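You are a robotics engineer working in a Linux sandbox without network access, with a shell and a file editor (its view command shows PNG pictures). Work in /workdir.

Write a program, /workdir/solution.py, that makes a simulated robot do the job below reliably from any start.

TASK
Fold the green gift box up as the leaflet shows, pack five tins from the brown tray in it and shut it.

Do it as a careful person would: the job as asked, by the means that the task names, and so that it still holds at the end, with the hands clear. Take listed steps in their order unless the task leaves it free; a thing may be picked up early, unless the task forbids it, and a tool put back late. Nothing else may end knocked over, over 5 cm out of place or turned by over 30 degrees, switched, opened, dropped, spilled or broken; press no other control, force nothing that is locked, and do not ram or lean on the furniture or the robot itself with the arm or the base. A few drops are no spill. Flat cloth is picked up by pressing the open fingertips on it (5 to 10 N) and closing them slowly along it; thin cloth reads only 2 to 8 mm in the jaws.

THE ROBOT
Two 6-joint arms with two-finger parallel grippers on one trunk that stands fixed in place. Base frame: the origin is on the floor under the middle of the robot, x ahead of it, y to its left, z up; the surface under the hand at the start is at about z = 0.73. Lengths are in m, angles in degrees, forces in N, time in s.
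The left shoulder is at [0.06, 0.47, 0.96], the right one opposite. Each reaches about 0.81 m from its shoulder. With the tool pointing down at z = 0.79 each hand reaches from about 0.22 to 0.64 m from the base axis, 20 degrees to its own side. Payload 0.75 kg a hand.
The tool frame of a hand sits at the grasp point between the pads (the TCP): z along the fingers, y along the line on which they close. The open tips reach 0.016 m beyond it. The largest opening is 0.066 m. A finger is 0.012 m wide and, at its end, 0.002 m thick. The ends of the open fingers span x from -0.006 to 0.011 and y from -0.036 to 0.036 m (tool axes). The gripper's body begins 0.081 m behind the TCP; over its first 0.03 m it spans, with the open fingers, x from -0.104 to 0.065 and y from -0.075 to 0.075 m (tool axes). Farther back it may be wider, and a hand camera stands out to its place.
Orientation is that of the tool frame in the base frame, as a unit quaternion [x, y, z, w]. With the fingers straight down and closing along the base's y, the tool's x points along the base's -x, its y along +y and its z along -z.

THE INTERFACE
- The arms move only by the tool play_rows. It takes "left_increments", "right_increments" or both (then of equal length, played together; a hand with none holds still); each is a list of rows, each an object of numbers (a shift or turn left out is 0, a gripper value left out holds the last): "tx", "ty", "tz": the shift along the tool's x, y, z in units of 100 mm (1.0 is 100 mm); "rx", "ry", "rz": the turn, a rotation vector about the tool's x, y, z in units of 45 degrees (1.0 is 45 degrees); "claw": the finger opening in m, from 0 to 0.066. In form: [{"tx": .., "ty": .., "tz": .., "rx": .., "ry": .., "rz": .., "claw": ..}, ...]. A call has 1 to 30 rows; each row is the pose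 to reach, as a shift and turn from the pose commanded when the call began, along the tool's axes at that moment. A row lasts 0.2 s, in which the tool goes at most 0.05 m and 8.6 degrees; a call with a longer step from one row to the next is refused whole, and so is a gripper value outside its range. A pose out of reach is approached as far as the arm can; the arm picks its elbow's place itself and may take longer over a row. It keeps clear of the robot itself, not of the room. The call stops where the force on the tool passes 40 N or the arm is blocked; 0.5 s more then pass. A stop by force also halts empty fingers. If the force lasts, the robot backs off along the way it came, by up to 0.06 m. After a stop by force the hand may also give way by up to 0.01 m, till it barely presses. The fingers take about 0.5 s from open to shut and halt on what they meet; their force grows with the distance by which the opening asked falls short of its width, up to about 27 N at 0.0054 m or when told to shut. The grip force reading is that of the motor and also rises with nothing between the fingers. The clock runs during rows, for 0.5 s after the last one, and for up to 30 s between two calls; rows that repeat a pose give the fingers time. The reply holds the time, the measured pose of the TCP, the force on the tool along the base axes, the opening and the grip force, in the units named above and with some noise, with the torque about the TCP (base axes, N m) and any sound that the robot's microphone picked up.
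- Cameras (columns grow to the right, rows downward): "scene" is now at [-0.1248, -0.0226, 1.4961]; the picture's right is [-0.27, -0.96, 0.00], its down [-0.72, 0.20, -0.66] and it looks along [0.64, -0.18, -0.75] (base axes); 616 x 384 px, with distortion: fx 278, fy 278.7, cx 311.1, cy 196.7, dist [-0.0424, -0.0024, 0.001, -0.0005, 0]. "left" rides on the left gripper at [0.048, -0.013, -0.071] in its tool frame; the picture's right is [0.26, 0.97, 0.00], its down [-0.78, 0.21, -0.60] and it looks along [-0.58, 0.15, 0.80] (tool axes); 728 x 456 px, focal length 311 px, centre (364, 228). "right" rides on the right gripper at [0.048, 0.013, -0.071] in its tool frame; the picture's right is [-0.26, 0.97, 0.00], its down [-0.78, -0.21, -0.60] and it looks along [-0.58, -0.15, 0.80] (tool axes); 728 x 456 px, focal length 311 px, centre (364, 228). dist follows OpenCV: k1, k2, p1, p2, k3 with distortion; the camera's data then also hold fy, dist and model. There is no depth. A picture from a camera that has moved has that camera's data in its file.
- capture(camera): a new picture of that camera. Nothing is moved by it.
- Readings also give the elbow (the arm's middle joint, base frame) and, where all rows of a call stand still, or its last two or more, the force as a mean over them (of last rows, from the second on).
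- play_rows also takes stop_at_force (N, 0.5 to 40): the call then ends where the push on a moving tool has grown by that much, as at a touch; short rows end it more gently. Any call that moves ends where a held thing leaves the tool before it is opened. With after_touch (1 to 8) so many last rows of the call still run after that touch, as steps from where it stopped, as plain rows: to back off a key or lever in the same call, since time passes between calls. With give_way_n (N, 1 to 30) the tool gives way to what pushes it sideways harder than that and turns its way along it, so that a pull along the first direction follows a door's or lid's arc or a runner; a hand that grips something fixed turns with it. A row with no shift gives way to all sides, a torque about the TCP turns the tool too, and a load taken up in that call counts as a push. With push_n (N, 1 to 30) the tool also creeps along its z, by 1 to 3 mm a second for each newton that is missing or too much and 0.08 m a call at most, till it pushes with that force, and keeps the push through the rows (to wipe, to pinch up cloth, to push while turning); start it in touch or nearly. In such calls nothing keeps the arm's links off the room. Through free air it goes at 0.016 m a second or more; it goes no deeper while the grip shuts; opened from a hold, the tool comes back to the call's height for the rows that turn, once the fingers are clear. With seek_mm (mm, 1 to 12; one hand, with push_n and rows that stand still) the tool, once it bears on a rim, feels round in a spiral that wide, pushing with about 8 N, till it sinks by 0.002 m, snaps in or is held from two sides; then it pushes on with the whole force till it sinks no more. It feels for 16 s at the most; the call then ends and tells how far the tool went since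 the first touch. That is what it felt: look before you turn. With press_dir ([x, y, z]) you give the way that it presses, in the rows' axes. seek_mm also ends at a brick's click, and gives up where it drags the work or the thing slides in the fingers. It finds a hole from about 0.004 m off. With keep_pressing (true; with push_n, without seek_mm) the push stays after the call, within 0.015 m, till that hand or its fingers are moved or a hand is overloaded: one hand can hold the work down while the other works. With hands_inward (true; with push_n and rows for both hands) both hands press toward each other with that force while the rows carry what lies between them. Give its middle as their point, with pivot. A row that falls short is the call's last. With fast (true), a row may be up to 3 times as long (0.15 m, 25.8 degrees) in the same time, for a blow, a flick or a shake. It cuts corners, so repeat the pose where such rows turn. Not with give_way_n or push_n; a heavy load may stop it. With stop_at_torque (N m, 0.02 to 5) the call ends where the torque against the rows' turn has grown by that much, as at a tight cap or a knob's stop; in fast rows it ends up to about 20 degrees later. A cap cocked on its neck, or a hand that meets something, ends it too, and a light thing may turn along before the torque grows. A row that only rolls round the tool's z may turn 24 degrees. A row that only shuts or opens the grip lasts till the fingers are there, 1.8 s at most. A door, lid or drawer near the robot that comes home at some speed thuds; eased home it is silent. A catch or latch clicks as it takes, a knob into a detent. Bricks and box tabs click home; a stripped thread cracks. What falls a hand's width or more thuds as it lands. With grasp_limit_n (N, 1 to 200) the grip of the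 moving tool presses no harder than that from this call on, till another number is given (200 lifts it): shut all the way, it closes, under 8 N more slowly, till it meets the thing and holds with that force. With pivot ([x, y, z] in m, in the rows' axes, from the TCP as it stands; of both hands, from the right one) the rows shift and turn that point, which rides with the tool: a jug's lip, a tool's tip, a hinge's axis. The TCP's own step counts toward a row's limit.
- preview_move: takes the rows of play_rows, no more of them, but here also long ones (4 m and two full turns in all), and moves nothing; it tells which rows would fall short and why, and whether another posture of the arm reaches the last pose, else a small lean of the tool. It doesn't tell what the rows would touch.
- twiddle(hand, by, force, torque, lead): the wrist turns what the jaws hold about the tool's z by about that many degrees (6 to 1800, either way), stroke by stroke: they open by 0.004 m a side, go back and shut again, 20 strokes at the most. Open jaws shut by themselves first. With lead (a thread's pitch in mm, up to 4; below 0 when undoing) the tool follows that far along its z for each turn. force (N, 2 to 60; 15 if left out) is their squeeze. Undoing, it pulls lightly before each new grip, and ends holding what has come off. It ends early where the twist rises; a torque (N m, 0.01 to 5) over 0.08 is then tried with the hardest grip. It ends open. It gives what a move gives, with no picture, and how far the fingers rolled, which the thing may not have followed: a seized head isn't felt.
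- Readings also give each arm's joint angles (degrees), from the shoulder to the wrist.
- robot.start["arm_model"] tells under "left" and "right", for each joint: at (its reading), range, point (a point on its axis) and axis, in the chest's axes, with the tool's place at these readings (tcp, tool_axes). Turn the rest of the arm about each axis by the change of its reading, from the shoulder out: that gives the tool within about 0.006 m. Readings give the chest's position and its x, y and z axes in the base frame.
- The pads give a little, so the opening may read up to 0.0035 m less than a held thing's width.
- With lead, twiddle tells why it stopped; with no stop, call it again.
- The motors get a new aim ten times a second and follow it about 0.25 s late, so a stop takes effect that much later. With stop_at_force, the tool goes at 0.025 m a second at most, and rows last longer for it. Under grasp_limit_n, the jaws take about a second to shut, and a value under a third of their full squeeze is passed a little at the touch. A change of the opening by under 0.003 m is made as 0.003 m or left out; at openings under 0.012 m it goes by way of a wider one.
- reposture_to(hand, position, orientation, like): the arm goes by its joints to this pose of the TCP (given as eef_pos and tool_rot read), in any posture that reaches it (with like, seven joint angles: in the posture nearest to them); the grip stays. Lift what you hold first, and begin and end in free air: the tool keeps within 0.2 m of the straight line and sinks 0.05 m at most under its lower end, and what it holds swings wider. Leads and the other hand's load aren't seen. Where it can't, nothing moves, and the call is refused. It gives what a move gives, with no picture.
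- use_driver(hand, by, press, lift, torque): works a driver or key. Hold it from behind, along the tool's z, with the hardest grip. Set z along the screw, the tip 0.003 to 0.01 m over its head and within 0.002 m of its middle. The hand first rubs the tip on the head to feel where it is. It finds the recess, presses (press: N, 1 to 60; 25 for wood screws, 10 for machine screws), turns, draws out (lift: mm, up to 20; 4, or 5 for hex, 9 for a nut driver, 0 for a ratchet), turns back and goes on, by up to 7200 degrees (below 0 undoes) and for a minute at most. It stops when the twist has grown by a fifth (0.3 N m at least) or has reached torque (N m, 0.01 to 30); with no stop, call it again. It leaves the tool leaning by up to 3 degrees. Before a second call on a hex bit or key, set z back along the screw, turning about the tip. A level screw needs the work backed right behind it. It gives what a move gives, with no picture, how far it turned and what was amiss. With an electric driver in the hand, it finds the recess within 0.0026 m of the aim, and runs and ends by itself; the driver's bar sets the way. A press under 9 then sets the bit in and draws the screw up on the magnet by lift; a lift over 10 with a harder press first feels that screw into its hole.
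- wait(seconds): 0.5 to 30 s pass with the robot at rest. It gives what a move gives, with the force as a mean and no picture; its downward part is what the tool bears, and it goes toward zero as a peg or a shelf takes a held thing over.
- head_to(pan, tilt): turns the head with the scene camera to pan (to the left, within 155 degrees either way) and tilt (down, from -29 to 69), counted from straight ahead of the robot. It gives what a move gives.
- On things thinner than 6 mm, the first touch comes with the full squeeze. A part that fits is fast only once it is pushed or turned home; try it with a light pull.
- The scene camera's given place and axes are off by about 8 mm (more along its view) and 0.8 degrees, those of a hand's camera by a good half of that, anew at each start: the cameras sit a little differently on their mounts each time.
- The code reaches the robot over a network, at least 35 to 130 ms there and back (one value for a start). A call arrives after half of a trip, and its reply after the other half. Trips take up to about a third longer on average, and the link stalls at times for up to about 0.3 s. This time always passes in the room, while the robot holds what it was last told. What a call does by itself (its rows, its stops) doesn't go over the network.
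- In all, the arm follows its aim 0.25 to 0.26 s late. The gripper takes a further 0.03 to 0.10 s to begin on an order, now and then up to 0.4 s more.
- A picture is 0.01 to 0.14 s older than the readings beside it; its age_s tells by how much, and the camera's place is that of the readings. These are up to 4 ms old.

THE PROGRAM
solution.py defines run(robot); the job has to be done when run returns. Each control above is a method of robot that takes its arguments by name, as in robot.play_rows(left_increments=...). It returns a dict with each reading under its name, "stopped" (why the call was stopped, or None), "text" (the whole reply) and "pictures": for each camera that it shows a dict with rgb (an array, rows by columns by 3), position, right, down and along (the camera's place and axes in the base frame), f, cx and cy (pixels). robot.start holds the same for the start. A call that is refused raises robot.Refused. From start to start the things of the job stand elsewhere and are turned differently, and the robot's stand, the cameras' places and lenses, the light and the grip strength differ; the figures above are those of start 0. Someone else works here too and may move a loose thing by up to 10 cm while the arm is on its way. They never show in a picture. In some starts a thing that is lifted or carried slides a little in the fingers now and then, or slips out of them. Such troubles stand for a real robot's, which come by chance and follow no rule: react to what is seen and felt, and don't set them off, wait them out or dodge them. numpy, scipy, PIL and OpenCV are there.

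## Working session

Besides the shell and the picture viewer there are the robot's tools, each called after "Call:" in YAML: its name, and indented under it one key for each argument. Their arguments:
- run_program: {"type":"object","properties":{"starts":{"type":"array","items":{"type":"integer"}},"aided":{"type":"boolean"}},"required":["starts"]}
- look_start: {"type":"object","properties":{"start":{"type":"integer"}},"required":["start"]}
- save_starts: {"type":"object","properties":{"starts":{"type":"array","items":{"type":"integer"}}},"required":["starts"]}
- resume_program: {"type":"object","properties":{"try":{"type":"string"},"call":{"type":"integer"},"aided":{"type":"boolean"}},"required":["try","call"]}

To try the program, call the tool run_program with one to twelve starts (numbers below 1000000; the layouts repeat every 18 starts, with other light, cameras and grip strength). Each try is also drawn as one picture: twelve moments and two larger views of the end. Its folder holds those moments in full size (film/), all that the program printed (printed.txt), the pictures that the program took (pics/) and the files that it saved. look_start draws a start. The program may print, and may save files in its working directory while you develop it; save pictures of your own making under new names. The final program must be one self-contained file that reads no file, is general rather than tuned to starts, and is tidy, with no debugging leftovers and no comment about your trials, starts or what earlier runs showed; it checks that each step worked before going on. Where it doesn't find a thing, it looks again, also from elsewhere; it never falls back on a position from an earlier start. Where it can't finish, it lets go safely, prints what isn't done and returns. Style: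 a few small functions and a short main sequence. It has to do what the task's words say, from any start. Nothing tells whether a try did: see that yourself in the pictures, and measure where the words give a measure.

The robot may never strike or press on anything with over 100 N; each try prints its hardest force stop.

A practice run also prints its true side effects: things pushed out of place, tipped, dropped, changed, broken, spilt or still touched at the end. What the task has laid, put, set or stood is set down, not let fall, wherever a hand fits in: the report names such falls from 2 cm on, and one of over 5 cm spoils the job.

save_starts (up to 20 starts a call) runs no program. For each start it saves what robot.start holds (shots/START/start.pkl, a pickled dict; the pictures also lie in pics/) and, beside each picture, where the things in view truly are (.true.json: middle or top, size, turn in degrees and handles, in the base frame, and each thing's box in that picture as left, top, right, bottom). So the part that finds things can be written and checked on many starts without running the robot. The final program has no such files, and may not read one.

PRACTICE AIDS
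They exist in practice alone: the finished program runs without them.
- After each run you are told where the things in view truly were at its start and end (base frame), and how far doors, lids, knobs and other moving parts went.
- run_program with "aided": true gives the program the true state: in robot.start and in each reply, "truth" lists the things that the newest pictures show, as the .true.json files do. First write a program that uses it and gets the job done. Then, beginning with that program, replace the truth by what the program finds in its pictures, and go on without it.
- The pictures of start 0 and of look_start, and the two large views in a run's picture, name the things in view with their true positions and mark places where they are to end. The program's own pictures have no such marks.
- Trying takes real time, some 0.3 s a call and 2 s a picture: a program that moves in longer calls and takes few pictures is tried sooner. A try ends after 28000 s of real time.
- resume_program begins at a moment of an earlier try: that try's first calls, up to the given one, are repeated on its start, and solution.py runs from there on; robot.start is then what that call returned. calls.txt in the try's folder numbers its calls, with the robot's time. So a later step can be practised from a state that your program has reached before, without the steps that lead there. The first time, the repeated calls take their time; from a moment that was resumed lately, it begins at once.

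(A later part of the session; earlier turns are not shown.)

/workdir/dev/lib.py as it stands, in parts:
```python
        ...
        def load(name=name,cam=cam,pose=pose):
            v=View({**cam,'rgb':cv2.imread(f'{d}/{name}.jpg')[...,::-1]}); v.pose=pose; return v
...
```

```bash
cd /workdir && cat src/e_steps.py
```

```text
# ---------------------------------------------------------------- poses of a hand on the box

def hand(x, y, z, yaw, lean_x=0.0, lean_y=0.0):
    """A hand that points down, its camera facing yaw, its wrist leaning so many degrees towards +x and +y."""
    return shift(x, y, z) @ turn(-lean_y, lean_x) @ turn(z=yaw) @ turn(y=180)


def pressing(u, v, yaw, lean, height=0.0):
    """Both fingertips on the flat card."""
    return shift(u, v, CARD + 5 * abs(np.sin(lean * DEG)) + height) @ turn(z=yaw) @ turn(y=180 + lean)


class Grip:
    """Poses of a hand whose fingers close across a panel.

    The panel's slope counts from flat, the hand's roll from upright towards the inside.
    """

    def __init__(self, box, name, lean, yaw, along):
        a, b, *others = PANELS[name][1]
        line = (b - a) / norm(b - a)
        self.crease = shift(*(a + b) / 2 + line * along)
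        self.crease[:3, :2] = np.c_[np.cross(line, (0, 0, 1)), line]
        self.width = -apply(inv(self.crease), others)[:, 0].min()
        self.wrist = shift(z=5 * abs(np.sin(lean * DEG))) @ turn(x=lean) @ turn(z=yaw) @ turn(y=180)
        self.box, self.name = box, name

    def lookout(self):
        return self.crease @ shift(25, 0, 115) @ self.wrist @ shift(x=25)

    def pinch(self, inset, roll, opening, height=0.0):
        """The inner fingertip on the card, so far inside the crease."""
        height += CARD / 2 + 2.1 * np.sin(max(roll, 0) * DEG)
        return self.crease @ shift(inset, 0, height) @ turn(y=roll) @ shift(-opening / 2) @ self.wrist

    def edge(self, slope, **folds):
        """The panel's free edge. Of several creases, the one that is folded most is taken to give way."""
        state, creases = {**self.box.state, **folds}, CREASES.get(self.name, [self.name])
        state[max(creases[-2:], key=state.get)] += slope - sum(state[name] for name in creases)
        return self.box.frame(self.name, state) @ self.crease @ shift(-self.width, 0, -CARD / 2)

    def fork(self, slope, roll, depth, opening, **folds):
        """The panel's edge against the outer finger, so deep between the fingers."""
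        return self.edge(slope, **folds) @ turn(y=roll - slope) @ shift(opening / 2 + depth / 10, 0, -depth) @ self.wrist

    def push(self, slope, roll, depth, opening):
        """The outer fingertip on the panel's outside, so far from its edge."""
        return self.edge(slope) @ shift(depth) @ turn(y=roll - slope) @ shift(opening / 2) @ self.wrist

    def ear(self, angle, height=0.0):
        """Astride the upper edge of an ear."""
        far, back = np.sign(self.crease[:2, 3])
        spot = shift(far * (116 + height), back * 122, CARD / 2) @ turn(y=90 * far)
        return self.box.frame(self.name, {self.name: angle}) @ spot @ self.wrist

    def curl(self, front, over, roll, gap):
        """The inner fingertip on the lining's outside and the outer one so far off the wall; with that opening.

        Rim and lining together are folded by the angle over.
        """
        rim = max(over / 6, over - 122)
        spot = self.box.frame("lining", {"front": front, "rim": rim, "lining": over - rim}) @ self.crease @ shift(-37, 0, -1.5)
        opening = np.clip((spot[1, 3] + 93 + gap) / np.cos(roll * DEG), 9, 66)
        return spot @ turn(y=roll - front - over) @ shift(-opening / 2) @ self.wrist, opening

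    def clamp(self, height, roll=0.0):
        """Astride the finished front wall."""
        return shift(self.crease[0, 3], WALL, height) @ turn(z=90) @ turn(y=roll) @ self.wrist


WALL = -88.2
STATIONS = {"near side": (0, 55, -55), "far side": (0, 55, -55), "near wing": (15, -15, 45), "far wing": (-15, 15, -45),
            "flap": (0, 40, -40), "lining": (0, 15, -15)}


def grips(box, name, leans=(0, 12, -12, 25, -25)):
    return [Grip(box, name, *way) for way in product(leans, (90, -90), STATIONS.get(name, [0]))]


# ---------------------------------------------------------------- handling the box

def lead(rig, arm, *poses, **options):
    """Moves the hand through poses that are given on the box."""
    box = rig.box.pose()
    rig.move(arm, *[(box @ each[0], each[1]) if isinstance(each, tuple) else box @ each for each in poses], **options)


def follow(rig, arm, *poses):
    """The same against a load, making up step by step for what the soft joints yield."""
    force = np.zeros(3)
    for pose in poses:
        for _ in range(3):
            with suppress(Slipped):
                lead(rig, arm, pose, free=False, push=force[:2], press=-force[2])
                tell(rig, arm, 'f' + str(force.round()))
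                force = np.clip(force + arm.wanting(), -10, 10)
                if norm(between(arm.pose(), arm.pose(arm.goal))[:3]) < 5:
                    break
        tell(rig, arm, 'curl')


def survey(rig, arm, loose=(), slid=6.0):
    views = [rig.look(arm), rig.look()]
    for size in (slid, 25, 50):
        rig.box.measure(views, loose, size)
        misses = [rig.box.mismatch(view) for view in views]
        if max(misses) < 2:
            break
    return misses


def reach_for(rig, arm, ways, claw=66):
    """Brings the hand to the start of the best of the ways."""
    way, joints = choose(rig, arm, ways)
    start = rig.box.pose() @ ways[way][0]
    if steps(arm.pose(), start, 25, 12) > 1 or abs(joints - arm.q).max() > 1:
        travel(rig, arm, start, joints, claw)
    return way


def approach(rig, arm, ways):
    """The same, with a look at the box from there."""
    before = arm.q
    way = reach_for(rig, arm, ways)
    if arm.q is not before:
        survey(rig, arm)
    return way


def hold_ways(spots, start=(0, 0, 110)):
    return {spot: [shift(*start) @ pressing(*spot), pressing(*spot)] for spot in spots}


def bear_on(rig, arm, pose, force, push=(0, 0)):
    """Presses down at the pose, less hard if the reading comes near the robot's limit. Gives the force used."""
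    used = min(force, 8)
    while True:
        lead(rig, arm, pose, pace=5, press=used, push=np.multiply(push, used > 8))
        tell(rig, arm, f'bear{used:.0f}')
        more = min(force - used, (29 - norm(arm.force)) / 1.5)
        if more < 2:
            return used
        used += more


def hold_down(rig, arm, ways, force, push=(0, 0)):
    spot = approach(rig, arm, ways)
    lead(rig, arm, shift(z=10) @ pressing(*spot), claw=20, pace=20)
    bear_on(rig, arm, pressing(*spot), force, push)
    return pressing(*spot)


def let_go(rig, arm, height=100):
    rig.move(arm, shift(z=10) @ arm.pose(), shift(z=height) @ arm.pose(), pace=20, free=False)


def take(rig, arm, grip):
    """Shuts the fingers on a raised panel. Gives the hand's roll and how deep the panel lies between them."""
    slope = rig.box.slope(grip.name)
    roll = max(slope - 90, -8 if slope < 25 else -13)
    depth = min(grip.edge(slope)[2, 3] - 2, 18)
    askew = (roll + 90 - slope) * DEG
    opening = depth * (np.tan(askew) - 0.1) + CARD / np.cos(askew)
    ready = grip.fork(slope, roll, depth, opening + 4)
    lead(rig, arm, ready @ shift(z=-depth - 15), ready, claw=opening + 16, pace=18)
    rig.settle(arm, rig.box.pose() @ ready, within=1.5 if depth < 18 else 3)
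    tell(rig, arm, 'in', grip)
    lead(rig, arm, ready, shift(z=3 * askew) @ ready, claw=0, free=False)
    return roll, depth


def release(rig, arm, opening):
    rig.move(arm, arm.pose(), arm.pose() @ shift(z=-35), claw=opening, pace=18, free=False)


def slide_box(rig, place):
    """Slides the box over the table: by a side that stands, or else with the fingertips on its bottom."""
    stages = [blend(np.eye(4), inv(rig.box.pose()) @ on_table(*place), share) for share in (0, 0.5, 1)]
    ways = {grip: [grip.lookout(), grip.fork(90, 0, 18, 2)] for name in rig.box.standing() for grip in grips(rig.box, name)}
    ways = ways or hold_ways((0, v, yaw, lean) for lean in (0, 20, -20) for v in (60, 20) for yaw in range(0, 360, 45))
    ways = {way: [above, *(stage @ on for stage in stages), stages[-1] @ above] for way, (above, on) in ways.items()}
    arm = max(rig.arms, key=lambda arm: min(ROOMY, room_for(rig, arm, ways)))
    park(rig, rig.arms[arm.side > 0])
    if rig.box.standing():
        grip = approach(rig, arm, ways)
        held = grip.fork(rig.box.slope(grip.name), *take(rig, arm, grip), 0)
        lead(rig, arm, *[stage @ held for stage in stages[1:]], pace=10)
        rig.box.put(arm.pose() @ inv(held))
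        release(rig, arm, 30)
    else:
        held, way = hold_down(rig, arm, ways, 8), (place - rig.box.place())[:2]
        lead(rig, arm, stages[-1] @ held, pace=10, press=8, push=4 * way / (norm(way) + 5))
        rig.box.put(arm.pose() @ inv(held))
        let_go(rig, arm, 50)
    rig.move(arm, shift(z=65) @ arm.pose(), claw=66, pace=25)
    survey(rig, arm, slid=10)
    if arm is rig.right:
        park(rig, arm)


def make_room(rig, *tasks):
    """Slides the box to where the hands have room for the tasks, if need be."""
    for _ in range(3):
        place = best_place(rig, tasks)
        if place is None:
            return
        slide_box(rig, place)


# ---------------------------------------------------------------- raising a panel from the table

SPAN = 63.0


def pinch_ways(box, name):
    return {grip: [grip.lookout(), *(grip.pinch(SPAN - grip.width, roll, 66) for roll in (-3, 15, 37))]
            for grip in grips(box, name, (0, 10, -10))}


def bend_ways(box, name):
    start = [(14, -8, 9, 24)] * int(box.slope(name) < 25) + [(max(box.slope(name), 36), -13, 18, 14)]
    end = (135, 46, 18, 2) if name in (*SIDES, "lining") else (168, 47, 12, 2)
    return {grip: [grip.lookout(), *(grip.fork(*each) for each in (*start, (100, 15, 18, 2), end))]
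            for grip in grips(box, name)}


def pinch_up(rig, arm, grip):
    """Lifts a panel that lies flat: one finger presses beside its crease, the other takes its edge along.

    A crease yields more easily when bent slowly. Tells whether the edge stayed on the finger.
    """
    inset, raised = SPAN - grip.width, grip.edge(rig.box.slope(grip.name))[2, 3]

    def rolled(roll):
        c, s = inset * np.cos(roll * DEG), inset * np.sin(roll * DEG)
        return grip.pinch(inset, roll, c + np.sqrt(grip.width**2 - (s + CARD / 2 + raised) ** 2))

    above = grip.pinch(inset, -2.1, 66, 6)
    lead(rig, arm, shift(z=15) @ above, above, claw=66, pace=20)
    rig.settle(arm, rig.box.pose() @ above)
    with suppress(Failed):
        press, push = bear_on(rig, arm, grip.pinch(inset, -2.1, 66), 26), 4 * (rig.box.pose() @ grip.crease)[:2, 0]
        lead(rig, arm, *[grip.pinch(inset, -2.1, SPAN - 2)] * 2, claw=46, grasp_limit_n=15, press=press, push=push)
        for first, last, squeeze in ((-1.5, 6, 15), (6.5, 14, 15), (15, 24, 12), (25, 35, 9)):
            tell(rig, arm, 'sq', grip)
            press += min(0, 30 - norm(arm.force))
            if arm.width > 51:
                lead(rig, arm, *map(rolled, np.linspace(first, last, 12)), grasp_limit_n=squeeze, press=press, push=push)
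    tell(rig, arm, 'rolled', grip)
    pose = arm.pose()
    held = arm.width > 51 and abs(pose[2, 1]) > 0.35
    rig.move(arm, shift(z=5) @ pose, (shift(z=12) @ pose, 66), shift(z=35) @ pose, pace=15, free=False, grasp_limit_n=200)
    return held


def press_over(rig, arm, grip, top, seconds):
    """Presses a panel, held by its faces and leaning far inwards, down to the slope top."""
    lead(rig, arm, *[grip.push(slope, 45, 12, opening) for slope, opening in ((138, 3), (148, 5), (158, 7))],
         press=12, grasp_limit_n=12, pace=5)
    tell(rig, arm, 'over', grip)
    lead(rig, arm, (grip.push(160, 35, 12, 14), 14), *[(grip.push(top, 0, 12, 28), 28)] * 2, press=12)
    rig.wait(seconds)
    tell(rig, arm, 'top', grip)
    lead(rig, arm, *[grip.push(slope, 0, 12, 28) for slope in (140, 115, 85)], free=False, grasp_limit_n=200)


def bend(rig, arm, grip, top, seconds):
    """Takes a raised panel between the fingers and bends it on; with a deep grip as far as the slope top."""
    roll, depth = take(rig, arm, grip)
    for rolls in ((roll + 5, 5), np.linspace(5, min(top - 91, 46), 4)[1:])[int(arm.width < 2.5):]:
        askew = np.arctan2(max(arm.width - 2, 0), depth + 2) / DEG
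        if arm.holds():
            lead(rig, arm, *[grip.fork(roll + 90 - askew, roll, depth, arm.width) for roll in rolls], free=False)
    tell(rig, arm, 'roll', grip)
    held = arm.holds()
    if held and depth > 14 and top > 140:
        press_over(rig, arm, grip, top, seconds)
    else:
        rig.wait(seconds * (held and depth > 14))
        lead(rig, arm, grip.fork(100 - askew, 10, depth, arm.width), free=False)
    release(rig, arm, 50)
    return held


def raise_panel(rig, name, least, top, seconds):
    """Folds a panel until it stays at the least slope, by holding it bent to the slope top for a while."""
    arm, held = rig.left, False
    for _ in range(10):
        slope, creases = rig.box.slope(name), CREASES.get(name, [name])
        if slope >= least:
            return
        flat = not held and slope < 22
        make_room(rig, (arm, bend_ways(rig.box, name)), *[(arm, pinch_ways(rig.box, name))] * int(flat))
        grip = approach(rig, arm, (pinch_ways if flat else bend_ways)(rig.box, name))
        held = pinch_up(rig, arm, grip) if flat else bend(rig, arm, grip, top, seconds)
        lead(rig, arm, grip.lookout(), claw=66, pace=25)
        reach = (14 * held, 34) if flat else (slope - 8, 116)
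        survey(rig, arm, dict.fromkeys(creases, reach if len(creases) == 1 else (0, 50)))
    raise Failed(f"the {name} does not come up")


# ---------------------------------------------------------------- ears and front wall

def ear_ways(box, name):
    return {grip: [grip.ear(box.state[name], 90), *map(grip.ear, np.linspace(box.state[name], 140, 5)), grip.ear(95, 90)]
            for grip in grips(box, name, (0, 12, -12))}


FRONT_HOLDS = hold_ways((u, -180, -90 * way, lean * way) for way in (1, -1) for lean in (45, 35) for u in (0, 35, -35))


def turn_ear(rig, name):
    """Turns an ear in while the other hand keeps the box from turning with it."""
    arm, angle = rig.left, rig.box.state[name]
    make_room(rig, (rig.right, FRONT_HOLDS), (arm, ear_ways(rig.box, name)))
    hold_down(rig, rig.right, FRONT_HOLDS, 12)
    grip = approach(rig, arm, ear_ways(rig.box, name))
    lead(rig, arm, grip.ear(angle, 35), grip.ear(angle), claw=24, pace=18)
    lead(rig, arm, grip.ear(angle), claw=0, free=False)
    tell(rig, arm, 'sq')
    if arm.holds():
        lead(rig, arm, *map(grip.ear, np.linspace(angle, 140, 13)[1:]), free=False)
        rig.wait(15)
        tell(rig, arm, 'top')
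        angle = 95
        lead(rig, arm, *map(grip.ear, (123, 106, angle)), free=False)
        rig.box.state[name] = 82 if arm.holds() else 40
    release(rig, arm, 24)
    lead(rig, arm, grip.ear(angle, 90), claw=66, pace=25)
    let_go(rig, rig.right, 110)
    survey(rig, arm, {name: (rig.box.state[name] - 30, 100)})


def fold_ears(rig):
    for name in EARS * 3:
        if rig.box.state[name] < 72:
            turn_ear(rig, name)
    park(rig, rig.right)
    if min(rig.box.state[name] for name in EARS) < 72:
        raise Failed("an ear does not stay in")


# Stages of rolling the front wall over the ears, as Grip.curl takes them.
CURL = ((35, 52, -42, 200), (50, 64, -42, 200), (65, 71, -42, 40), (77, 80, -34, 30), (84, 95, -18, 12),
        (86, 112, -8, 8), (88, 129, -2, 5), (90, 144, 0, 2), (90, 158, 0, 0), (90, 172, 0, 0))
INSIDE_HOLDS = hold_ways((0, 10, 90 * way + aside, lean * way)
                         for way, lean in ((1, 35), (1, 45), (-1, 50)) for aside in (0, 15, -15))
CREST_PRESSES = hold_ways(((u, -85, 90 * way + aside, lean * way, 48) for aside in (0, -20, 20)
                           for lean in (22, 12, 30, 36) for u in (50, 68) for way in (1, -1)), (0, 25, 32))


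def wall_grips(box):
    return [Grip(box, "lining", lean, yaw, 35) for lean in (0, -12, -25) for yaw in (90, -90)]


def curl_ways(box):
    return {grip: [grip.lookout(), grip.fork(77, -13, 18, 2, front=0), grip.fork(90, 0, 18, 2, front=70),
                   shift(0, -25) @ grip.curl(*CURL[0])[0], *(grip.curl(*stage)[0] for stage in CURL[1::2])]
            for grip in wall_grips(box)}


def lift_front(rig, grip):
    """Breaks the front wall's crease by lifting the wall by its lining."""
    arm = rig.right
    take(rig, arm, grip)
    follow(rig, arm, *[grip.fork(80 + front / 7, front / 7 - 10, 18, 2, front=front) for front in (15, 35, 55, 72)])
    rig.wait(5)
    lead(rig, arm, grip.fork(85, -5, 18, 2, front=37), free=False)
    if not arm.holds():
        raise Failed("the lining slipped out")
    release(rig, arm, 40)
    rig.box.state.update(front=37, rim=8, lining=37)


def curl_front(rig, grip):
    """Pushes the lining over the ears with one finger and squeezes the doubled wall."""
    arm, state = rig.right, rig.box.state
    over = state["rim"] + state["lining"]
    stages = [stage for stage in CURL if stage[1] > min(over, 125)]
    slope = rig.box.slope("lining") * DEG
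    start = shift(0, -25 * np.sin(slope), -25 * np.cos(slope)) @ grip.curl(state["front"], over, stages[0][2], 200)[0]
    lead(rig, arm, shift(z=40) @ start, start, claw=66, pace=20)
    follow(rig, arm, *[grip.curl(*stage) for stage in stages], (grip.clamp(17), 0))
    if not 6 < arm.width < 14:
        raise Failed("the front wall is not between the fingers")
    state.update(front=90, rim=60, lining=120)


def click_tabs(rig):
    """One hand presses on the wall's top while the other strokes the lining down, until the tabs click."""
    left, right = rig.arms
    let_go(rig, left, 70)
    spot = reach_for(rig, left, CREST_PRESSES, claw=3)
    for aside in (0, 2, -2):
        rig.box.put(rig.box.pose() @ shift(y=(inv(rig.box.pose()) @ right.pose())[1, 3] - WALL))
        crest, clamp = shift(y=aside) @ pressing(*spot), right.pose()
        lead(rig, left, shift(z=22) @ crest, shift(z=10) @ crest, claw=3, pace=15)
        rig.settle(left, rig.box.pose() @ shift(z=10) @ crest)
        bear_on(rig, left, crest, 28, push=-3 * rig.box.pose()[:2, 1])
        for squeeze, press in ((8, 12), (8, 18), (6, 18), (6, 22), (200, 12)):
            with suppress(Slipped):
                rig.move(right, *[shift(z=-3) @ clamp] * 3, press=press, free=False, grasp_limit_n=squeeze)
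            tell(rig, right, 'top')
        if rig.clicks:
            rig.move(right, right.pose(), claw=30, free=False)
            rig.wait(20)
            tell(rig, right, 'top')
            break
        rig.move(right, *[shift(z=3) @ clamp] * 2, press=-8, free=False, grasp_limit_n=5)
        let_go(rig, left, 20)


def fold_front(rig):
    """Stands the front wall up and rolls its lining over the ears."""
    raise_panel(rig, "lining", 35, 120, 0)
    make_room(rig, (rig.left, INSIDE_HOLDS), (rig.right, curl_ways(rig.box)))
    hold_down(rig, rig.left, INSIDE_HOLDS, 18)
    grip = approach(rig, rig.right, curl_ways(rig.box))
    if rig.box.state["front"] < 25:
        lift_front(rig, grip)
    rig.clicks = 0
    curl_front(rig, grip)
    click_tabs(rig)
    if not rig.clicks:
        raise Failed("the tabs did not click")
    rig.box.state.update(dict.fromkeys([*SIDES, "near front ear", "far front ear", *CREASES["lining"]], 89.5))
    let_go(rig, rig.left, 70)
    lead(rig, rig.right, grip.clamp(70), (grip.clamp(130), 66), pace=20)
    survey(rig, rig.right)
    park(rig, rig.right)
```

```bash
cd /workdir && cat src/f_lid.py src/g_tins.py src/h_setup.py dev/harness.py mk.py sh.sh dev/x14.py tmp/t7.py
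```

```text
# ---------------------------------------------------------------- back wall and lid

BOTTOM_HOLDS = hold_ways((u, -33, -90 * way + aside, lean * way) for aside in (0, -20, 20) for u in (-35, 0)
                         for way, lean in ((1, 18), (-1, 18), (1, 8), (-1, 8)))
RIM_HOLDS = hold_ways(((u, -84, -90 * way + aside, lean * way, 50) for aside in (0, -15, 15) for lean in (35, 42)
                       for u in (-35, 35, 0) for way in (1, -1)), (0, -10, 90))


def back_ways(box):
    wings = [Grip(box, name, lean * far, yaw, along * far) for name, far in (("far wing", 1), ("near wing", -1))
             for lean in (42, 32) for along in (0, 22) for yaw in (90, -90)]
    return {grip: [grip.lookout(), *(grip.fork(90, 0, 18, 2, back=back) for back in (box.state["back"], 30, 55, 75))]
            for grip in wings}


def raise_back(rig):
    """Lifts the lid by a wing, so that the back wall comes up, while the other hand holds the bottom down."""
    arm = rig.left
    for _ in range(4):
        if rig.box.slope("lid") > 20:
            return
        make_room(rig, (rig.right, BOTTOM_HOLDS), (arm, back_ways(rig.box)))
        hold_down(rig, rig.right, BOTTOM_HOLDS, 18)
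        grip = approach(rig, arm, back_ways(rig.box))
        take(rig, arm, grip)
        if arm.holds():
            follow(rig, arm, *[grip.fork(90, 0, 18, 2, back=back) for back in np.linspace(rig.box.state["back"], 75, 7)[1:]])
            rig.wait(15)
            lead(rig, arm, *[grip.fork(90, 0, 18, 2, back=back) for back in (65, 55, 45)], free=False)
            rig.box.state["back"] = 40
        release(rig, arm, 30)
        rig.move(arm, shift(z=50) @ arm.pose(), claw=66, pace=25)
        let_go(rig, rig.right, 120)
        survey(rig, rig.right, {"back": (0, 60), "lid": (-10, 40)})
    raise Failed("the back wall does not come up")


def behind_lid(box, slope, u, yaw, lean):
    """Shut fingers behind the lid's far end: against its corner while it leans back, later with their tips on it."""
    def outside(along):
        return apply(box.frame("lid", {"back": min(slope, 90), "lid": max(slope - 90, 0)}), (u, 141.5 + along, 0))

    tilt, face = abs(lean) * DEG, (90 - abs(lean) + (11 if lean > 0 else 20)) * DEG
    touch = outside(174) - 24 * np.array([0, np.cos(face), np.sin(face)]) if slope * DEG < face else outside(150)
    middle = touch + 5 * np.array([0, np.cos(tilt), -np.sin(tilt)]) * np.clip((180 - abs(lean) - slope) / 20, -1, 1)
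    return shift(*middle) @ turn(z=yaw) @ turn(y=180 + lean)


def lid_ways(box):
    slope = box.slope("lid")
    return {way: [shift(0, 25, 60) @ behind_lid(box, slope, *way),
                  *(behind_lid(box, each, *way) for each in np.linspace(slope, 180, 7))]
            for way in ((u, 90 * way, lean * way) for lean in (22, 32, 12) for u in (30, -30, 55) for way in (1, -1))}


def shut_lid(rig):
    """Pushes the lid over. The other hand holds the front wall down; its sloping fingers guide the flap in."""
    arm, slope = rig.left, rig.box.slope("lid")
    make_room(rig, (rig.right, RIM_HOLDS), (arm, lid_ways(rig.box)))
    hold_down(rig, rig.right, RIM_HOLDS, 14)
    tell(rig, rig.right, 'rim')
    way = reach_for(rig, arm, lid_ways(rig.box), claw=10)
    lead(rig, arm, shift(y=25) @ behind_lid(rig.box, slope, *way), claw=10, pace=15)
    rig.clicks = 0
    lead(rig, arm, *[behind_lid(rig.box, each, *way) for each in np.linspace(slope, 140, 12)], free=False)
    for each in (146, 152, 157, 162, 167, 172):
        lead(rig, arm, behind_lid(rig.box, each, *way), free=False)
        tell(rig, arm, 'lid')
    let_go(rig, rig.right, 100)
    bear_on(rig, arm, behind_lid(rig.box, 180, *way), 20)
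    tell(rig, arm, 'lid')
    rig.wait(10)
    let_go(rig, arm)
    tell(rig, arm, 'lid')


# ---------------------------------------------------------------- the tins

TIN_RADIUS, TIN_HEIGHT, TIN_GRIP = 21.0, 25.0, 12.0
SPOTS = [(31, 44), (-31, 44), (0, 2), (31, -40), (-31, -40)]
CIRCLE = np.array([(np.cos(angle), np.sin(angle), 0) for angle in np.arange(0, 360, 15) * DEG])
AROUND_TIN = np.array([(x, side * (27 + 0.44 * up), -up) for side in (1, -1) for up in (0, 7, 14, 28, 42)
                       for x in (-5 - 0.36 * up, 0, 5 + 0.2 * up)])


def in_box(rig, points):
    return abs(apply(inv(rig.box.pose()), points)[..., :2]).max(-1) < 80


def find_tins(rig, view, middle, span, step):
    """The middles of the feet of the standing tins that the view shows around a place, the clearest first."""
    feet = grid(*[np.arange(each - reach, each + reach + 1, step) for each, reach in zip(middle, span)], [TABLE])
    on_tray = (abs(apply(inv(rig.room.tray), feet)[:, :2]) < (70, 108)).all(1)
    feet[:, 2] += np.where(in_box(rig, feet), CARD, 6 * on_tray)

    def redness(radius, height):
        points = feet[:, None] + radius * CIRCLE + np.multiply.outer(height, (0, 0, 1))
        return np.nan_to_num(view.sample(view.red, view.project(points))).mean(1)

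    blur = 1.3 * norm(view.pose[:3, 3] - feet.mean(0)) / view.focal[0] + 0.5
    outline = TIN_HEIGHT * ((feet - view.pose[:3, 3]) @ CIRCLE.T > 0)
    scores = (redness(TIN_RADIUS - blur, TIN_HEIGHT) + redness(TIN_RADIUS - blur, outline.clip(8))) / 2
    scores -= 0.7 * redness(TIN_RADIUS + blur, outline)
    tins = []
    while scores.max() > 0.5:
        far = norm(feet - feet[scores.argmax()], axis=1)
        tins.append(np.average(feet, 0, (scores - scores.max() + 0.1).clip(0) * (far < 12)))
        scores[far < 36] = 0
    return tins


# ---------------------------------------------------------------- getting ready

def learn_arm(rig, arm, place):
    """Looks at the blank from several postures and learns the arm's errors from that."""
    shots = []
    for v, yaw, lean_x, lean_y, height in ((60, 10, 0, 5, 250), (0, 60, -20, 30, 150), (120, 110, 15, 20, 200),
                                           (-60, 150, 20, 35, 170), (-90, 90, 0, 45, 130), (-40, 40, 20, 10, 140),
                                           (200, -10, -15, -15, 170), (220, -60, 0, -5, 220), (0, -20, 0, 30, 190)):
        for extra in range(0, 50, 5):
            target = apply(on_table(*place), (0, v if arm.side > 0 else v / 3 - 80, 0))
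            pose = hand(*target, -yaw * arm.side, lean_x, (lean_y + extra) * arm.side)
            pose = pose @ shift(z=height / pose[2, 2])
            pose[0, 3] = np.clip(pose[0, 3], 290, 400)
            if arm.solve(shift(10, -10 * arm.side) @ pose) is not None:
                rig.swing(arm, arm.solve(pose), claw=66)
                rig.wait(0.5)
                picture = rig.robot.capture(camera=arm.name)["pictures"][arm.name]
                shots.append((arm.q, View(picture), picture))
                break
    return calibrate(arm, shots, place)


import pickle as _pk, base64 as _b64, traceback as _tb
np.set_printoptions(suppress=True,linewidth=200,precision=1)
class Spy:
    def __init__(s,r): s.r=r; s.n=0; s.start=r.start; s.Refused=r.Refused; s.truth={}; s.both={}; s.pics=[]; s.tag=''; s.trace=[]
    def __getattr__(s,k):
        f=getattr(s.r,k)
        def g(**kw):
            r=f(**kw); s.n+=1
            if 'time' in r: s.t=r['time']
            for line in r['text'].split('\n'):
                if any(w in line.lower() for w in('sound','heard','click','thud','short')): print('   !!',s.n,line[:200])
                if 'out of reach' in line and G.get('strict',0): raise RuntimeError(line)
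            if k=='capture':
                s.truth={t['name'].replace('green gift box','').strip() or 'box':t for t in r.get('truth') or []}
                s.both.update(s.truth); c=kw['camera']; p=r['pictures'][c]; name=f'v{s.n:04d}_{c}_{s.tag}'
                cv2.imwrite(name+'.jpg',np.asarray(p['rgb'])[...,::-1],[1,95])
                rig=G.get('rig'); arm={'left':rig.left,'right':rig.right}.get(c)
                v=View({**p,'rgb':np.zeros((4,4,3))})
                s.pics.append((name,{a:b for a,b in p.items() if a!='rgb'},arm.pose()@arm.camera_mount() if arm else v.pose@nudge(rig.head_errors),r.get('truth'),[(a.pose(),a.width) for a in rig.arms],dict(rig.box.state) if hasattr(rig,'box') else None,G.pop('ask',None)))
            return r
        return g
G={}
def mark(name,**extra):
    rig=G['rig']; G.update(extra)
    st=dict(arms=[a.__dict__ for a in rig.arms],rig={k:_enc(v) for k,v in rig.__dict__.items() if k not in('robot','left','right','arms','reply')},G={k:(('obj',type(v).__name__,{a:b for a,b in v.__dict__.items() if b is not rig}) if type(v).__name__ in('Box','Room') else v) for k,v in G.items() if k!='rig'},n=rig.robot.n)
    _pk.dump(st,open(f'state_{name}.pkl','wb')); print('MARK',name,'call',rig.robot.n,'t',getattr(rig.robot,'t',0))
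def snap(tag,*cams):
    rig=G['rig']; rig.robot.tag=tag; T={}
    for c in cams or ('scene',): rig.robot.capture(camera=c); T.update(rig.robot.truth)
    rig.robot.tag=''
    ab=lambda k:''.join(w[0] for w in k.split()).upper()
    print(rig.robot.n,tag,T.get('box',{}).get('centre'),T.get('box',{}).get('yaw'),T.get('box',{}).get('tilt'),' '.join(f"{ab(k)}={t['now']:.0f}" for k,t in sorted(T.items()) if abs(t.get('now',0))>0.5))
    return T
def where(arm,B,tag=''):
    p=inv(B)@arm.pose(); e=between(arm.nominal(arm.q),arm.aim)
    print('   ',tag,arm.name,p[:3,3],'z',np.round(p[:3,2]*100),'w',round(arm.width,1),'F',G['rig'].reply[arm.name+'_contact_force'],'grip',G['rig'].reply[arm.name+'_finger_force'],'q',(arm.q/DEG).round().astype(int)[3:],'dq',(arm.q-arm.goal)/DEG)
_play=Rig.play
def _traced(self,arm,path,claws=None,free=True,**o):
    try: _play(self,arm,path,claws,free,**o)
    finally:
        r=self.reply; self.robot.trace.append(dict(n=self.robot.n,arm=arm.name,q=arm.q,aimq=arm.solve_nominal(arm.aim,arm.q),goal=arm.goal,way=arm.way,free=free,F=r[arm.name+'_contact_force'],T=r[arm.name+'_torque'],stopped=r['stopped'],pose=arm.pose(),w=arm.width))
Rig.play=_traced
def run(robot):
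    spy=Spy(robot); rig=G['rig']=Rig(spy)
    if STATE:
        st=_pk.loads(_b64.b64decode(STATE))
        for a,d in zip(rig.arms,st['arms']): a.__dict__.update(d)
        rig.__dict__.update({k:_dec(v) for k,v in st['rig'].items()}); spy.n=st['n']; rig.reply=robot.start
        for k,v in st['G'].items():
            if isinstance(v,tuple) and len(v)==3 and isinstance(v[0],str) and v[0]=='obj':
                o=object.__new__(globals()[v[1]]); o.__dict__.update(v[2]); v=o
            G[k]=v
    try: experiment(rig)
    except Exception: print('EXC',' > '.join(f'{f.name}:{f.lineno}' for f in _tb.extract_tb(__import__('sys').exc_info()[2])),_tb.format_exc().strip().split('\n')[-1])
    _pk.dump(spy.pics,open('pics.pkl','wb'))
    _pk.dump(spy.trace,open('trace.pkl','wb'))
    print(' '*2500+'.')
TN={'front':'front wall','rim':'wall top','lining':'inner wall','back':'back wall','lid':'lid','flap':'lid flap'}
for _a,_b in(('near','left'),('far','right')):
    for _n in('side','front ear','back ear'): TN[f'{_a} {_n}']=f'{_b} {_n}'
    TN[f'{_a} wing']=f'{_b} lid wing'
def report(box,n=None,T=None):
    T=G['rig'].robot.truth if T is None else T
    print('      est',np.array([box.state[k] for k in('x','y','yaw')]),' '.join(f"{k}={box.state[k]:.0f}/{T.get(TN[k],{}).get('now',np.nan):.0f}"+(f'({n[k]})' if n else '') for k in TN if abs(box.state[k])>0.5 or abs(T.get(TN[k],{}).get('now',0))>1),sum(n.values()) if n else '')
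def see(tag,box,loose=(),cams=('right',),slid=4):
    rig=G['rig']; rig.robot.tag=tag; T={}; V=[]
    for c in cams: V.append(rig.look({'left':rig.left,'right':rig.right}.get(c))); T.update(rig.robot.truth)
    rig.robot.tag=''; n=box.measure(V,loose,slid); print(rig.robot.n,tag,end=''); report(box,n,T); return T


def _enc(v): return ('obj',type(v).__name__,v.__dict__) if type(v).__name__ in('Box','Room') else v
def _dec(v):
    if isinstance(v,tuple) and len(v)==3 and isinstance(v[0],str) and v[0]=='obj':
        o=object.__new__(globals()[v[1]]); o.__dict__.update(v[2]); return o
    return v
def tell(rig,arm,tag,grip=None):
    P=inv(rig.box.pose()@(grip.crease@shift(z=-1.5) if grip else np.eye(4)))@arm.pose(); tips=apply(P,[(0,arm.width/2,0),(0,-arm.width/2,0)])
    tips=tips[np.argsort(tips[:,0])][:,::2] if grip else tips
    ang=''
    if not grip: tips=np.r_[tips[np.argmax(tips[:,1])],(inv(rig.box.pose())[:3,:3]@between(arm.pose(arm.goal),arm.pose())[:3])].round().astype(int)
    if tag in G.get('snaps',()):
        rig.robot.tag=tag; rig.robot.capture(camera=arm.name); rig.robot.tag=''; T=rig.robot.truth
        ang=' '.join(f"{''.join(w[0] for w in k.split()) if ' ' in k else k}={T[TN[k]]['now']:.0f}" for k in TN if TN[k] in T and abs(T[TN[k]]['now']-rig.box.state[k])>3)
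    if tag[:4]=='bear' and not G.get('verbose'): return
    if tag[:2]=='f[' and not G.get('verbose'): return
    if tag=='curl' and not ang: return
    if tag=='curl': print('            ',ang); return
    print(f"  {rig.robot.n} {tag:6}",np.round(tips,1).tolist(),'w',round(arm.width,1),'g',rig.reply[arm.name+'_finger_force'],'F',np.round(rig.reply[arm.name+'_contact_force']).astype(int),ang)
_survey=survey
def survey(rig,arm,loose=(),slid=6.0):
    G['ask']=(loose,slid); rig.robot.tag='s'; rig.robot.both={}; r=_survey(rig,arm,loose,slid); rig.robot.tag=''; T=rig.robot.both; box=rig.box
    b=T.get('box'); print(f' {rig.robot.n} see',box.place(),'err',b and box.place()-[b['centre'][0]*1000,b['centre'][1]*1000,b['yaw']],'mis',np.array(r),' '.join(f"{k}={box.state[k]:.0f}/{T.get(TN[k],{}).get('now',np.nan):.0f}" for k in TN if k in loose or abs(box.state[k]-T.get(TN[k],{}).get('now',box.state[k]))>3))
    if G.get('cheat'):
        ch={k:T[TN[k]]['now'] for k in TN if TN[k] in T and abs(T[TN[k]]['now']-box.state[k])>4}
        if ch: box.state.update(ch); _survey(rig,arm); print('      CHEAT',box.place())
    return r
_choose=choose
def choose(rig,arm,ways):
    way,q=_choose(rig,arm,ways); print(' choose',arm.name,list(ways).index(way),way if isinstance(way,tuple) else '','room',leeway(rig,arm,rig.box.pose()@np.array(ways[way]))[0].max().round(),(q/DEG).round()[3:]); return way,q
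_slide=slide_box
def slide_box(rig,place):
    print('SLIDE',rig.box.place(),'->',place); return _slide(rig,place)
import sys,glob,base64,pickle
src=''.join(open(f).read() for f in sorted(glob.glob('/workdir/src/*.py')))
if len(sys.argv)>1:
    st=''
    if len(sys.argv)>2:
        d=glob.glob(f'/workdir/runs/{int(sys.argv[2].split("_")[0]):03d}_'+('start'+sys.argv[2].split('_')[1] if '_' in sys.argv[2] else '*'))[0]; b=open(f'{d}/state_{sys.argv[3]}.pkl','rb').read(); st=base64.b64encode(b).decode(); print('resume',d.split('/')[-1],pickle.loads(b)['n'])
    src+=f'STATE={st!r}\n'+open('/workdir/dev/harness.py').read()+open(f'/workdir/dev/{sys.argv[1]}.py').read()
open('/workdir/solution.py','w').write(src.rstrip()+'\n'); compile(src,'solution.py','exec')
#!/bin/bash
# show last run: printed text and a montage of pictures matching $1 (regex)
D=${4:-$(ls -d /workdir/runs/* | tail -1)}; echo $D; date; sed 's/ *$//' $D/printed.txt | grep -v '^----' | cut -c1-260
F=$(ls $D/v*.jpg | grep -E "${1:-_[a-z]+_.+\.jpg}" | grep -v '_\.jpg$' | head -${5:-20})
[ -n "$F" ] && python3 /workdir/tmp/mm.py /workdir/tmp/a.jpg ${2:-3} ${3:-0.6} 1 $F
true
def experiment(rig):
    snap('begin','left')
    survey(rig,rig.left,{'near wing':(0,110),'far wing':(0,110)},20)
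    raise_panel(rig,'flap',72,137,25); mark('flap')
    G['snaps']=('lid',)
    raise_back(rig); mark('back')
    shut_lid(rig)
    snap('end')
exec(open('/workdir/dev/plan.py').read())
ims=[]
for s,rig in rigs():
    T=np.array(sorted(things(s)['tins']))*1000; st=start(s)
    d=norm(T[:,None]-T,axis=-1)+np.eye(5)*999
    print(s,'min',d.min().round(),end=' ')
    for c in ('scene','right'):
        v=View(st['pictures'][c]); t=time.time()
        F=np.array(find_tins(rig,v,T.mean(0)[:2],(150,150),3)).reshape(-1,3)
        e=[f[:2]-T[norm(T[:,:2]-f[:2],axis=1).argmin(),:2] for f in F]
        print(c,len(F),np.mean(e,0) if e else '',abs(e-np.mean(e,0)).max().round(1) if e else '',end=' ')
        p=v.project(T).mean(0).astype(int); R=40 if c=='scene' else 120
        crop=lambda im:cv2.resize(cv2.getRectSubPix(im,(2*R,2*R),(float(p[0]),float(p[1]))),(120,120))
        ims+=[crop(v.rgb[...,::-1].astype(np.uint8).copy()),crop(np.dstack([(v.red*255).astype(np.uint8)]*3))]
    print()
cv2.imwrite('tmp/a.jpg',np.vstack([np.hstack(ims[i:i+12]) for i in range(0,72,12)]))
```

```bash
cd /workdir && cat dev/lib.py dev/plan.py && ls runs | tail -5 && python3 -c "
import json
d=json.load(open('shots/4/pics/000_scene.true.json'))
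print(json.dumps(d)[:2500])"
```

```text
import glob,pickle,json
exec(''.join(open(f).read() for f in sorted(glob.glob('/workdir/src/*.py'))))
np.set_printoptions(suppress=True,linewidth=200,precision=1)
def start(s): return pickle.load(open(f'/workdir/shots/{s}/start.pkl','rb'))
def things(s):
    T={}
    for f in glob.glob(f'/workdir/shots/{s}/pics/*.true.json'):
        for t in json.load(open(f))['things']:
            if t['name']=='tin': T.setdefault('tins',set()).add(tuple(t['centre']))
            else: T.setdefault(t['name'],t)
    return T
TN={'front':'front wall','rim':'wall top','lining':'inner wall','back':'back wall','lid':'lid','flap':'lid flap'}
for _a,_b in(('near','left'),('far','right')):
    for _n in('side','front ear','back ear'): TN[f'{_a} {_n}']=f'{_b} {_n}'
    TN[f'{_a} wing']=f'{_b} lid wing'
def pics(run):
    d=glob.glob(f'/workdir/runs/{run}*')[0]; out={}
    for name,cam,pose,truth,arms,state,ask in pickle.load(open(d+'/pics.pkl','rb')):
        T={t['name'].replace('green gift box','').strip() or 'box':t for t in truth or []}
        def load(name=name,cam=cam,pose=pose):
            v=View({**cam,'rgb':cv2.imread(f'{d}/{name}.jpg')[...,::-1]}); v.pose=pose; return v
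        out[int(name[1:5])]=dict(name=name,load=load,T=T,truth=truth,arms=arms,state=state,ask=ask)
    return out
def mkbox(state,T=None,off=(-4,-2,0)):
    b=Box((0,0,0)); b.state.update(state)
    if T:
        if 'box' in T: b.state.update(x=T['box']['centre'][0]*1000+off[0],y=T['box']['centre'][1]*1000+off[1],yaw=T['box']['yaw']+off[2])
        b.state.update({k:T[TN[k]]['now'] for k in TN if TN[k] in T})
    return b
def overlay(view,*boxes,text=''):
    im=np.ascontiguousarray(view.rgb.astype(np.uint8)[...,::-1])
    for b,c in zip(boxes,((0,0,255),(255,255,0),(255,0,255))):
        for n,f in b.frames().items():
            cv2.polylines(im,[(view.project(apply(f,edge_points(PANELS[n][1],4)[0]))*16).astype(np.int32)],True,c,1,cv2.LINE_AA,4)
    if im.shape[1]>700: im=np.ascontiguousarray(im[::-1,::-1])
    im=cv2.resize(im,(728,456)); cv2.putText(im,text,(5,18),0,0.6,(0,255,255),2); return im
def montage(ims,cols=3,sc=0.66):
    ims=[cv2.resize(i,None,fx=sc,fy=sc,interpolation=cv2.INTER_AREA) for i in ims]; ims+=[ims[0]*0]*(-len(ims)%cols)
    cv2.imwrite('/workdir/tmp/a.jpg',np.vstack([np.hstack(ims[i:i+cols]) for i in range(0,len(ims),cols)]))
exec(open('/workdir/dev/lib.py').read())
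import time,sys
class Fake: pass
def rigs(which=range(18)):
    R=pickle.load(open('/workdir/tmp/rooms.pkl','rb'))
    for s in which:
        f=Fake(); f.start=start(s); rig=Rig(f); rig.room=object.__new__(Room); rig.room.__dict__.update(R[s][0]); rig.box=Box([0,0,0]); rig.box.state.update(R[s][1])
        if s==8: rig.room.leaflet=on_table(565,130,8)@turn(y=27)
        if s==11: rig.room.leaflet=on_table(635,240,0)@turn(y=27)
        yield s,rig
def room_now(rig,tasks): return min(leeway(rig,a,rig.box.pose()@np.array(list(w.values())))[0].max() for a,w in tasks)
def stage(rig,tag,tasks):
    r0=room_now(rig,tasks); p=best_place(rig,tasks)
    if p is not None: rig.box.put(on_table(*p))
    print(f'| {tag} {r0:.0f}'+(f'>{room_now(rig,tasks):.0f} {p.round().astype(int)}' if p is not None else ''),end=' ')
047_start15
048_start15
049_start15
050_start15
051_start15
{"time_s": 0.0, "things": [{"name": "green gift box", "centre": [0.402, 0.28, 0.731], "size": [0.173, 0.183, 0.003], "yaw": 21.0, "tilt": 0, "foot_top_z": [0.73, 0.733], "box": [209, 187, 274, 243]}, {"name": "tin", "centre": [0.353, -0.18, 0.749], "size": [0.042, 0.042, 0.025], "yaw": -165.0, "tilt": 0, "foot_top_z": [0.736, 0.761], "box": [381, 227, 398, 243]}, {"name": "green gift box inside", "top": [0.401, 0.282, 0.733], "size": [0.146, 0.146], "yaw": 21.0}, {"name": "tin", "centre": [0.366, -0.109, 0.749], "size": [0.042, 0.042, 0.025], "yaw": 145.0, "tilt": 0, "foot_top_z": [0.736, 0.761], "box": [358, 221, 373, 237]}, {"name": "tin", "centre": [0.433, -0.084, 0.749], "size": [0.042, 0.042, 0.025], "yaw": 120.0, "tilt": 0, "foot_top_z": [0.736, 0.761], "box": [350, 203, 364, 218]}, {"name": "tin", "centre": [0.421, -0.155, 0.749], "size": [0.042, 0.042, 0.025], "yaw": 170.0, "tilt": 0, "foot_top_z": [0.736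, 0.761], "box": [373, 208, 388, 223]}, {"name": "tin", "centre": [0.408, -0.226, 0.749], "size": [0.042, 0.042, 0.025], "yaw": -140.0, "tilt": 0, "foot_top_z": [0.736, 0.761], "box": [396, 213, 411, 228]}, {"name": "green gift box left front ear", "centre": [0.341, 0.13, 0.731], "handles": [[0.358, 0.113, 0.731]], "moves": "turns", "axis": [-0.93, -0.36, 0.0], "pivot": [0.329, 0.157, 0.731], "now": -0.0, "shut_open": [90.0, 0.0], "box": [273, 225, 296, 242]}, {"name": "green gift box left side", "centre": [0.298, 0.239, 0.731], "moves": "turns", "axis": [-0.36, 0.93, 0.0], "pivot": [0.321, 0.249, 0.731], "now": 0.0, "shut_open": [90.0, 0.0], "box": [214, 228, 277, 257]}, {"name": "green gift box front wall", "centre": [0.444, 0.171, 0.731], "moves": "turns", "axis": [-0.93, -0.36, 0.0], "pivot": [0.435, 0.195, 0.731], "now": -0.0, "shut_open": [90.0, 0.0], "box": [264, 183, 290, 228]}, {"name": "green gift box wall top", "centre": [0.455, 0.145, 0.731], "moves": "turns", "axis": [-0.93, -0.36, 0.0], "pivot": [0.453, 0.148, 0.731], "now": -0.0, "shut_open": [90.0, 0.0], "box": [279, 184, 292, 224]}, {"name": "green gift box inner wall", "centre": [0.465, 0.119, 0.731], "handles": [[0.471, 0.103, 0.731]], "moves": "turns", "axis": [-0.93, -0.36, 0.0], "pivot": [0.456, 0.142, 0.731], "now": 0.0, "shut_open": [90.0, 0.0], "box": [280, 181, 307, 224]}, {"name": "brown tray", "centre": [0.39, -0.15, 0.737], "size": [0.135, 0.21, 0.014], "yaw": 170.0, "tilt": 0, "foot_top_z": [0.73, 0.744], "box": [340, 201, 415, 253]}, {"name": "green gift box left back
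```

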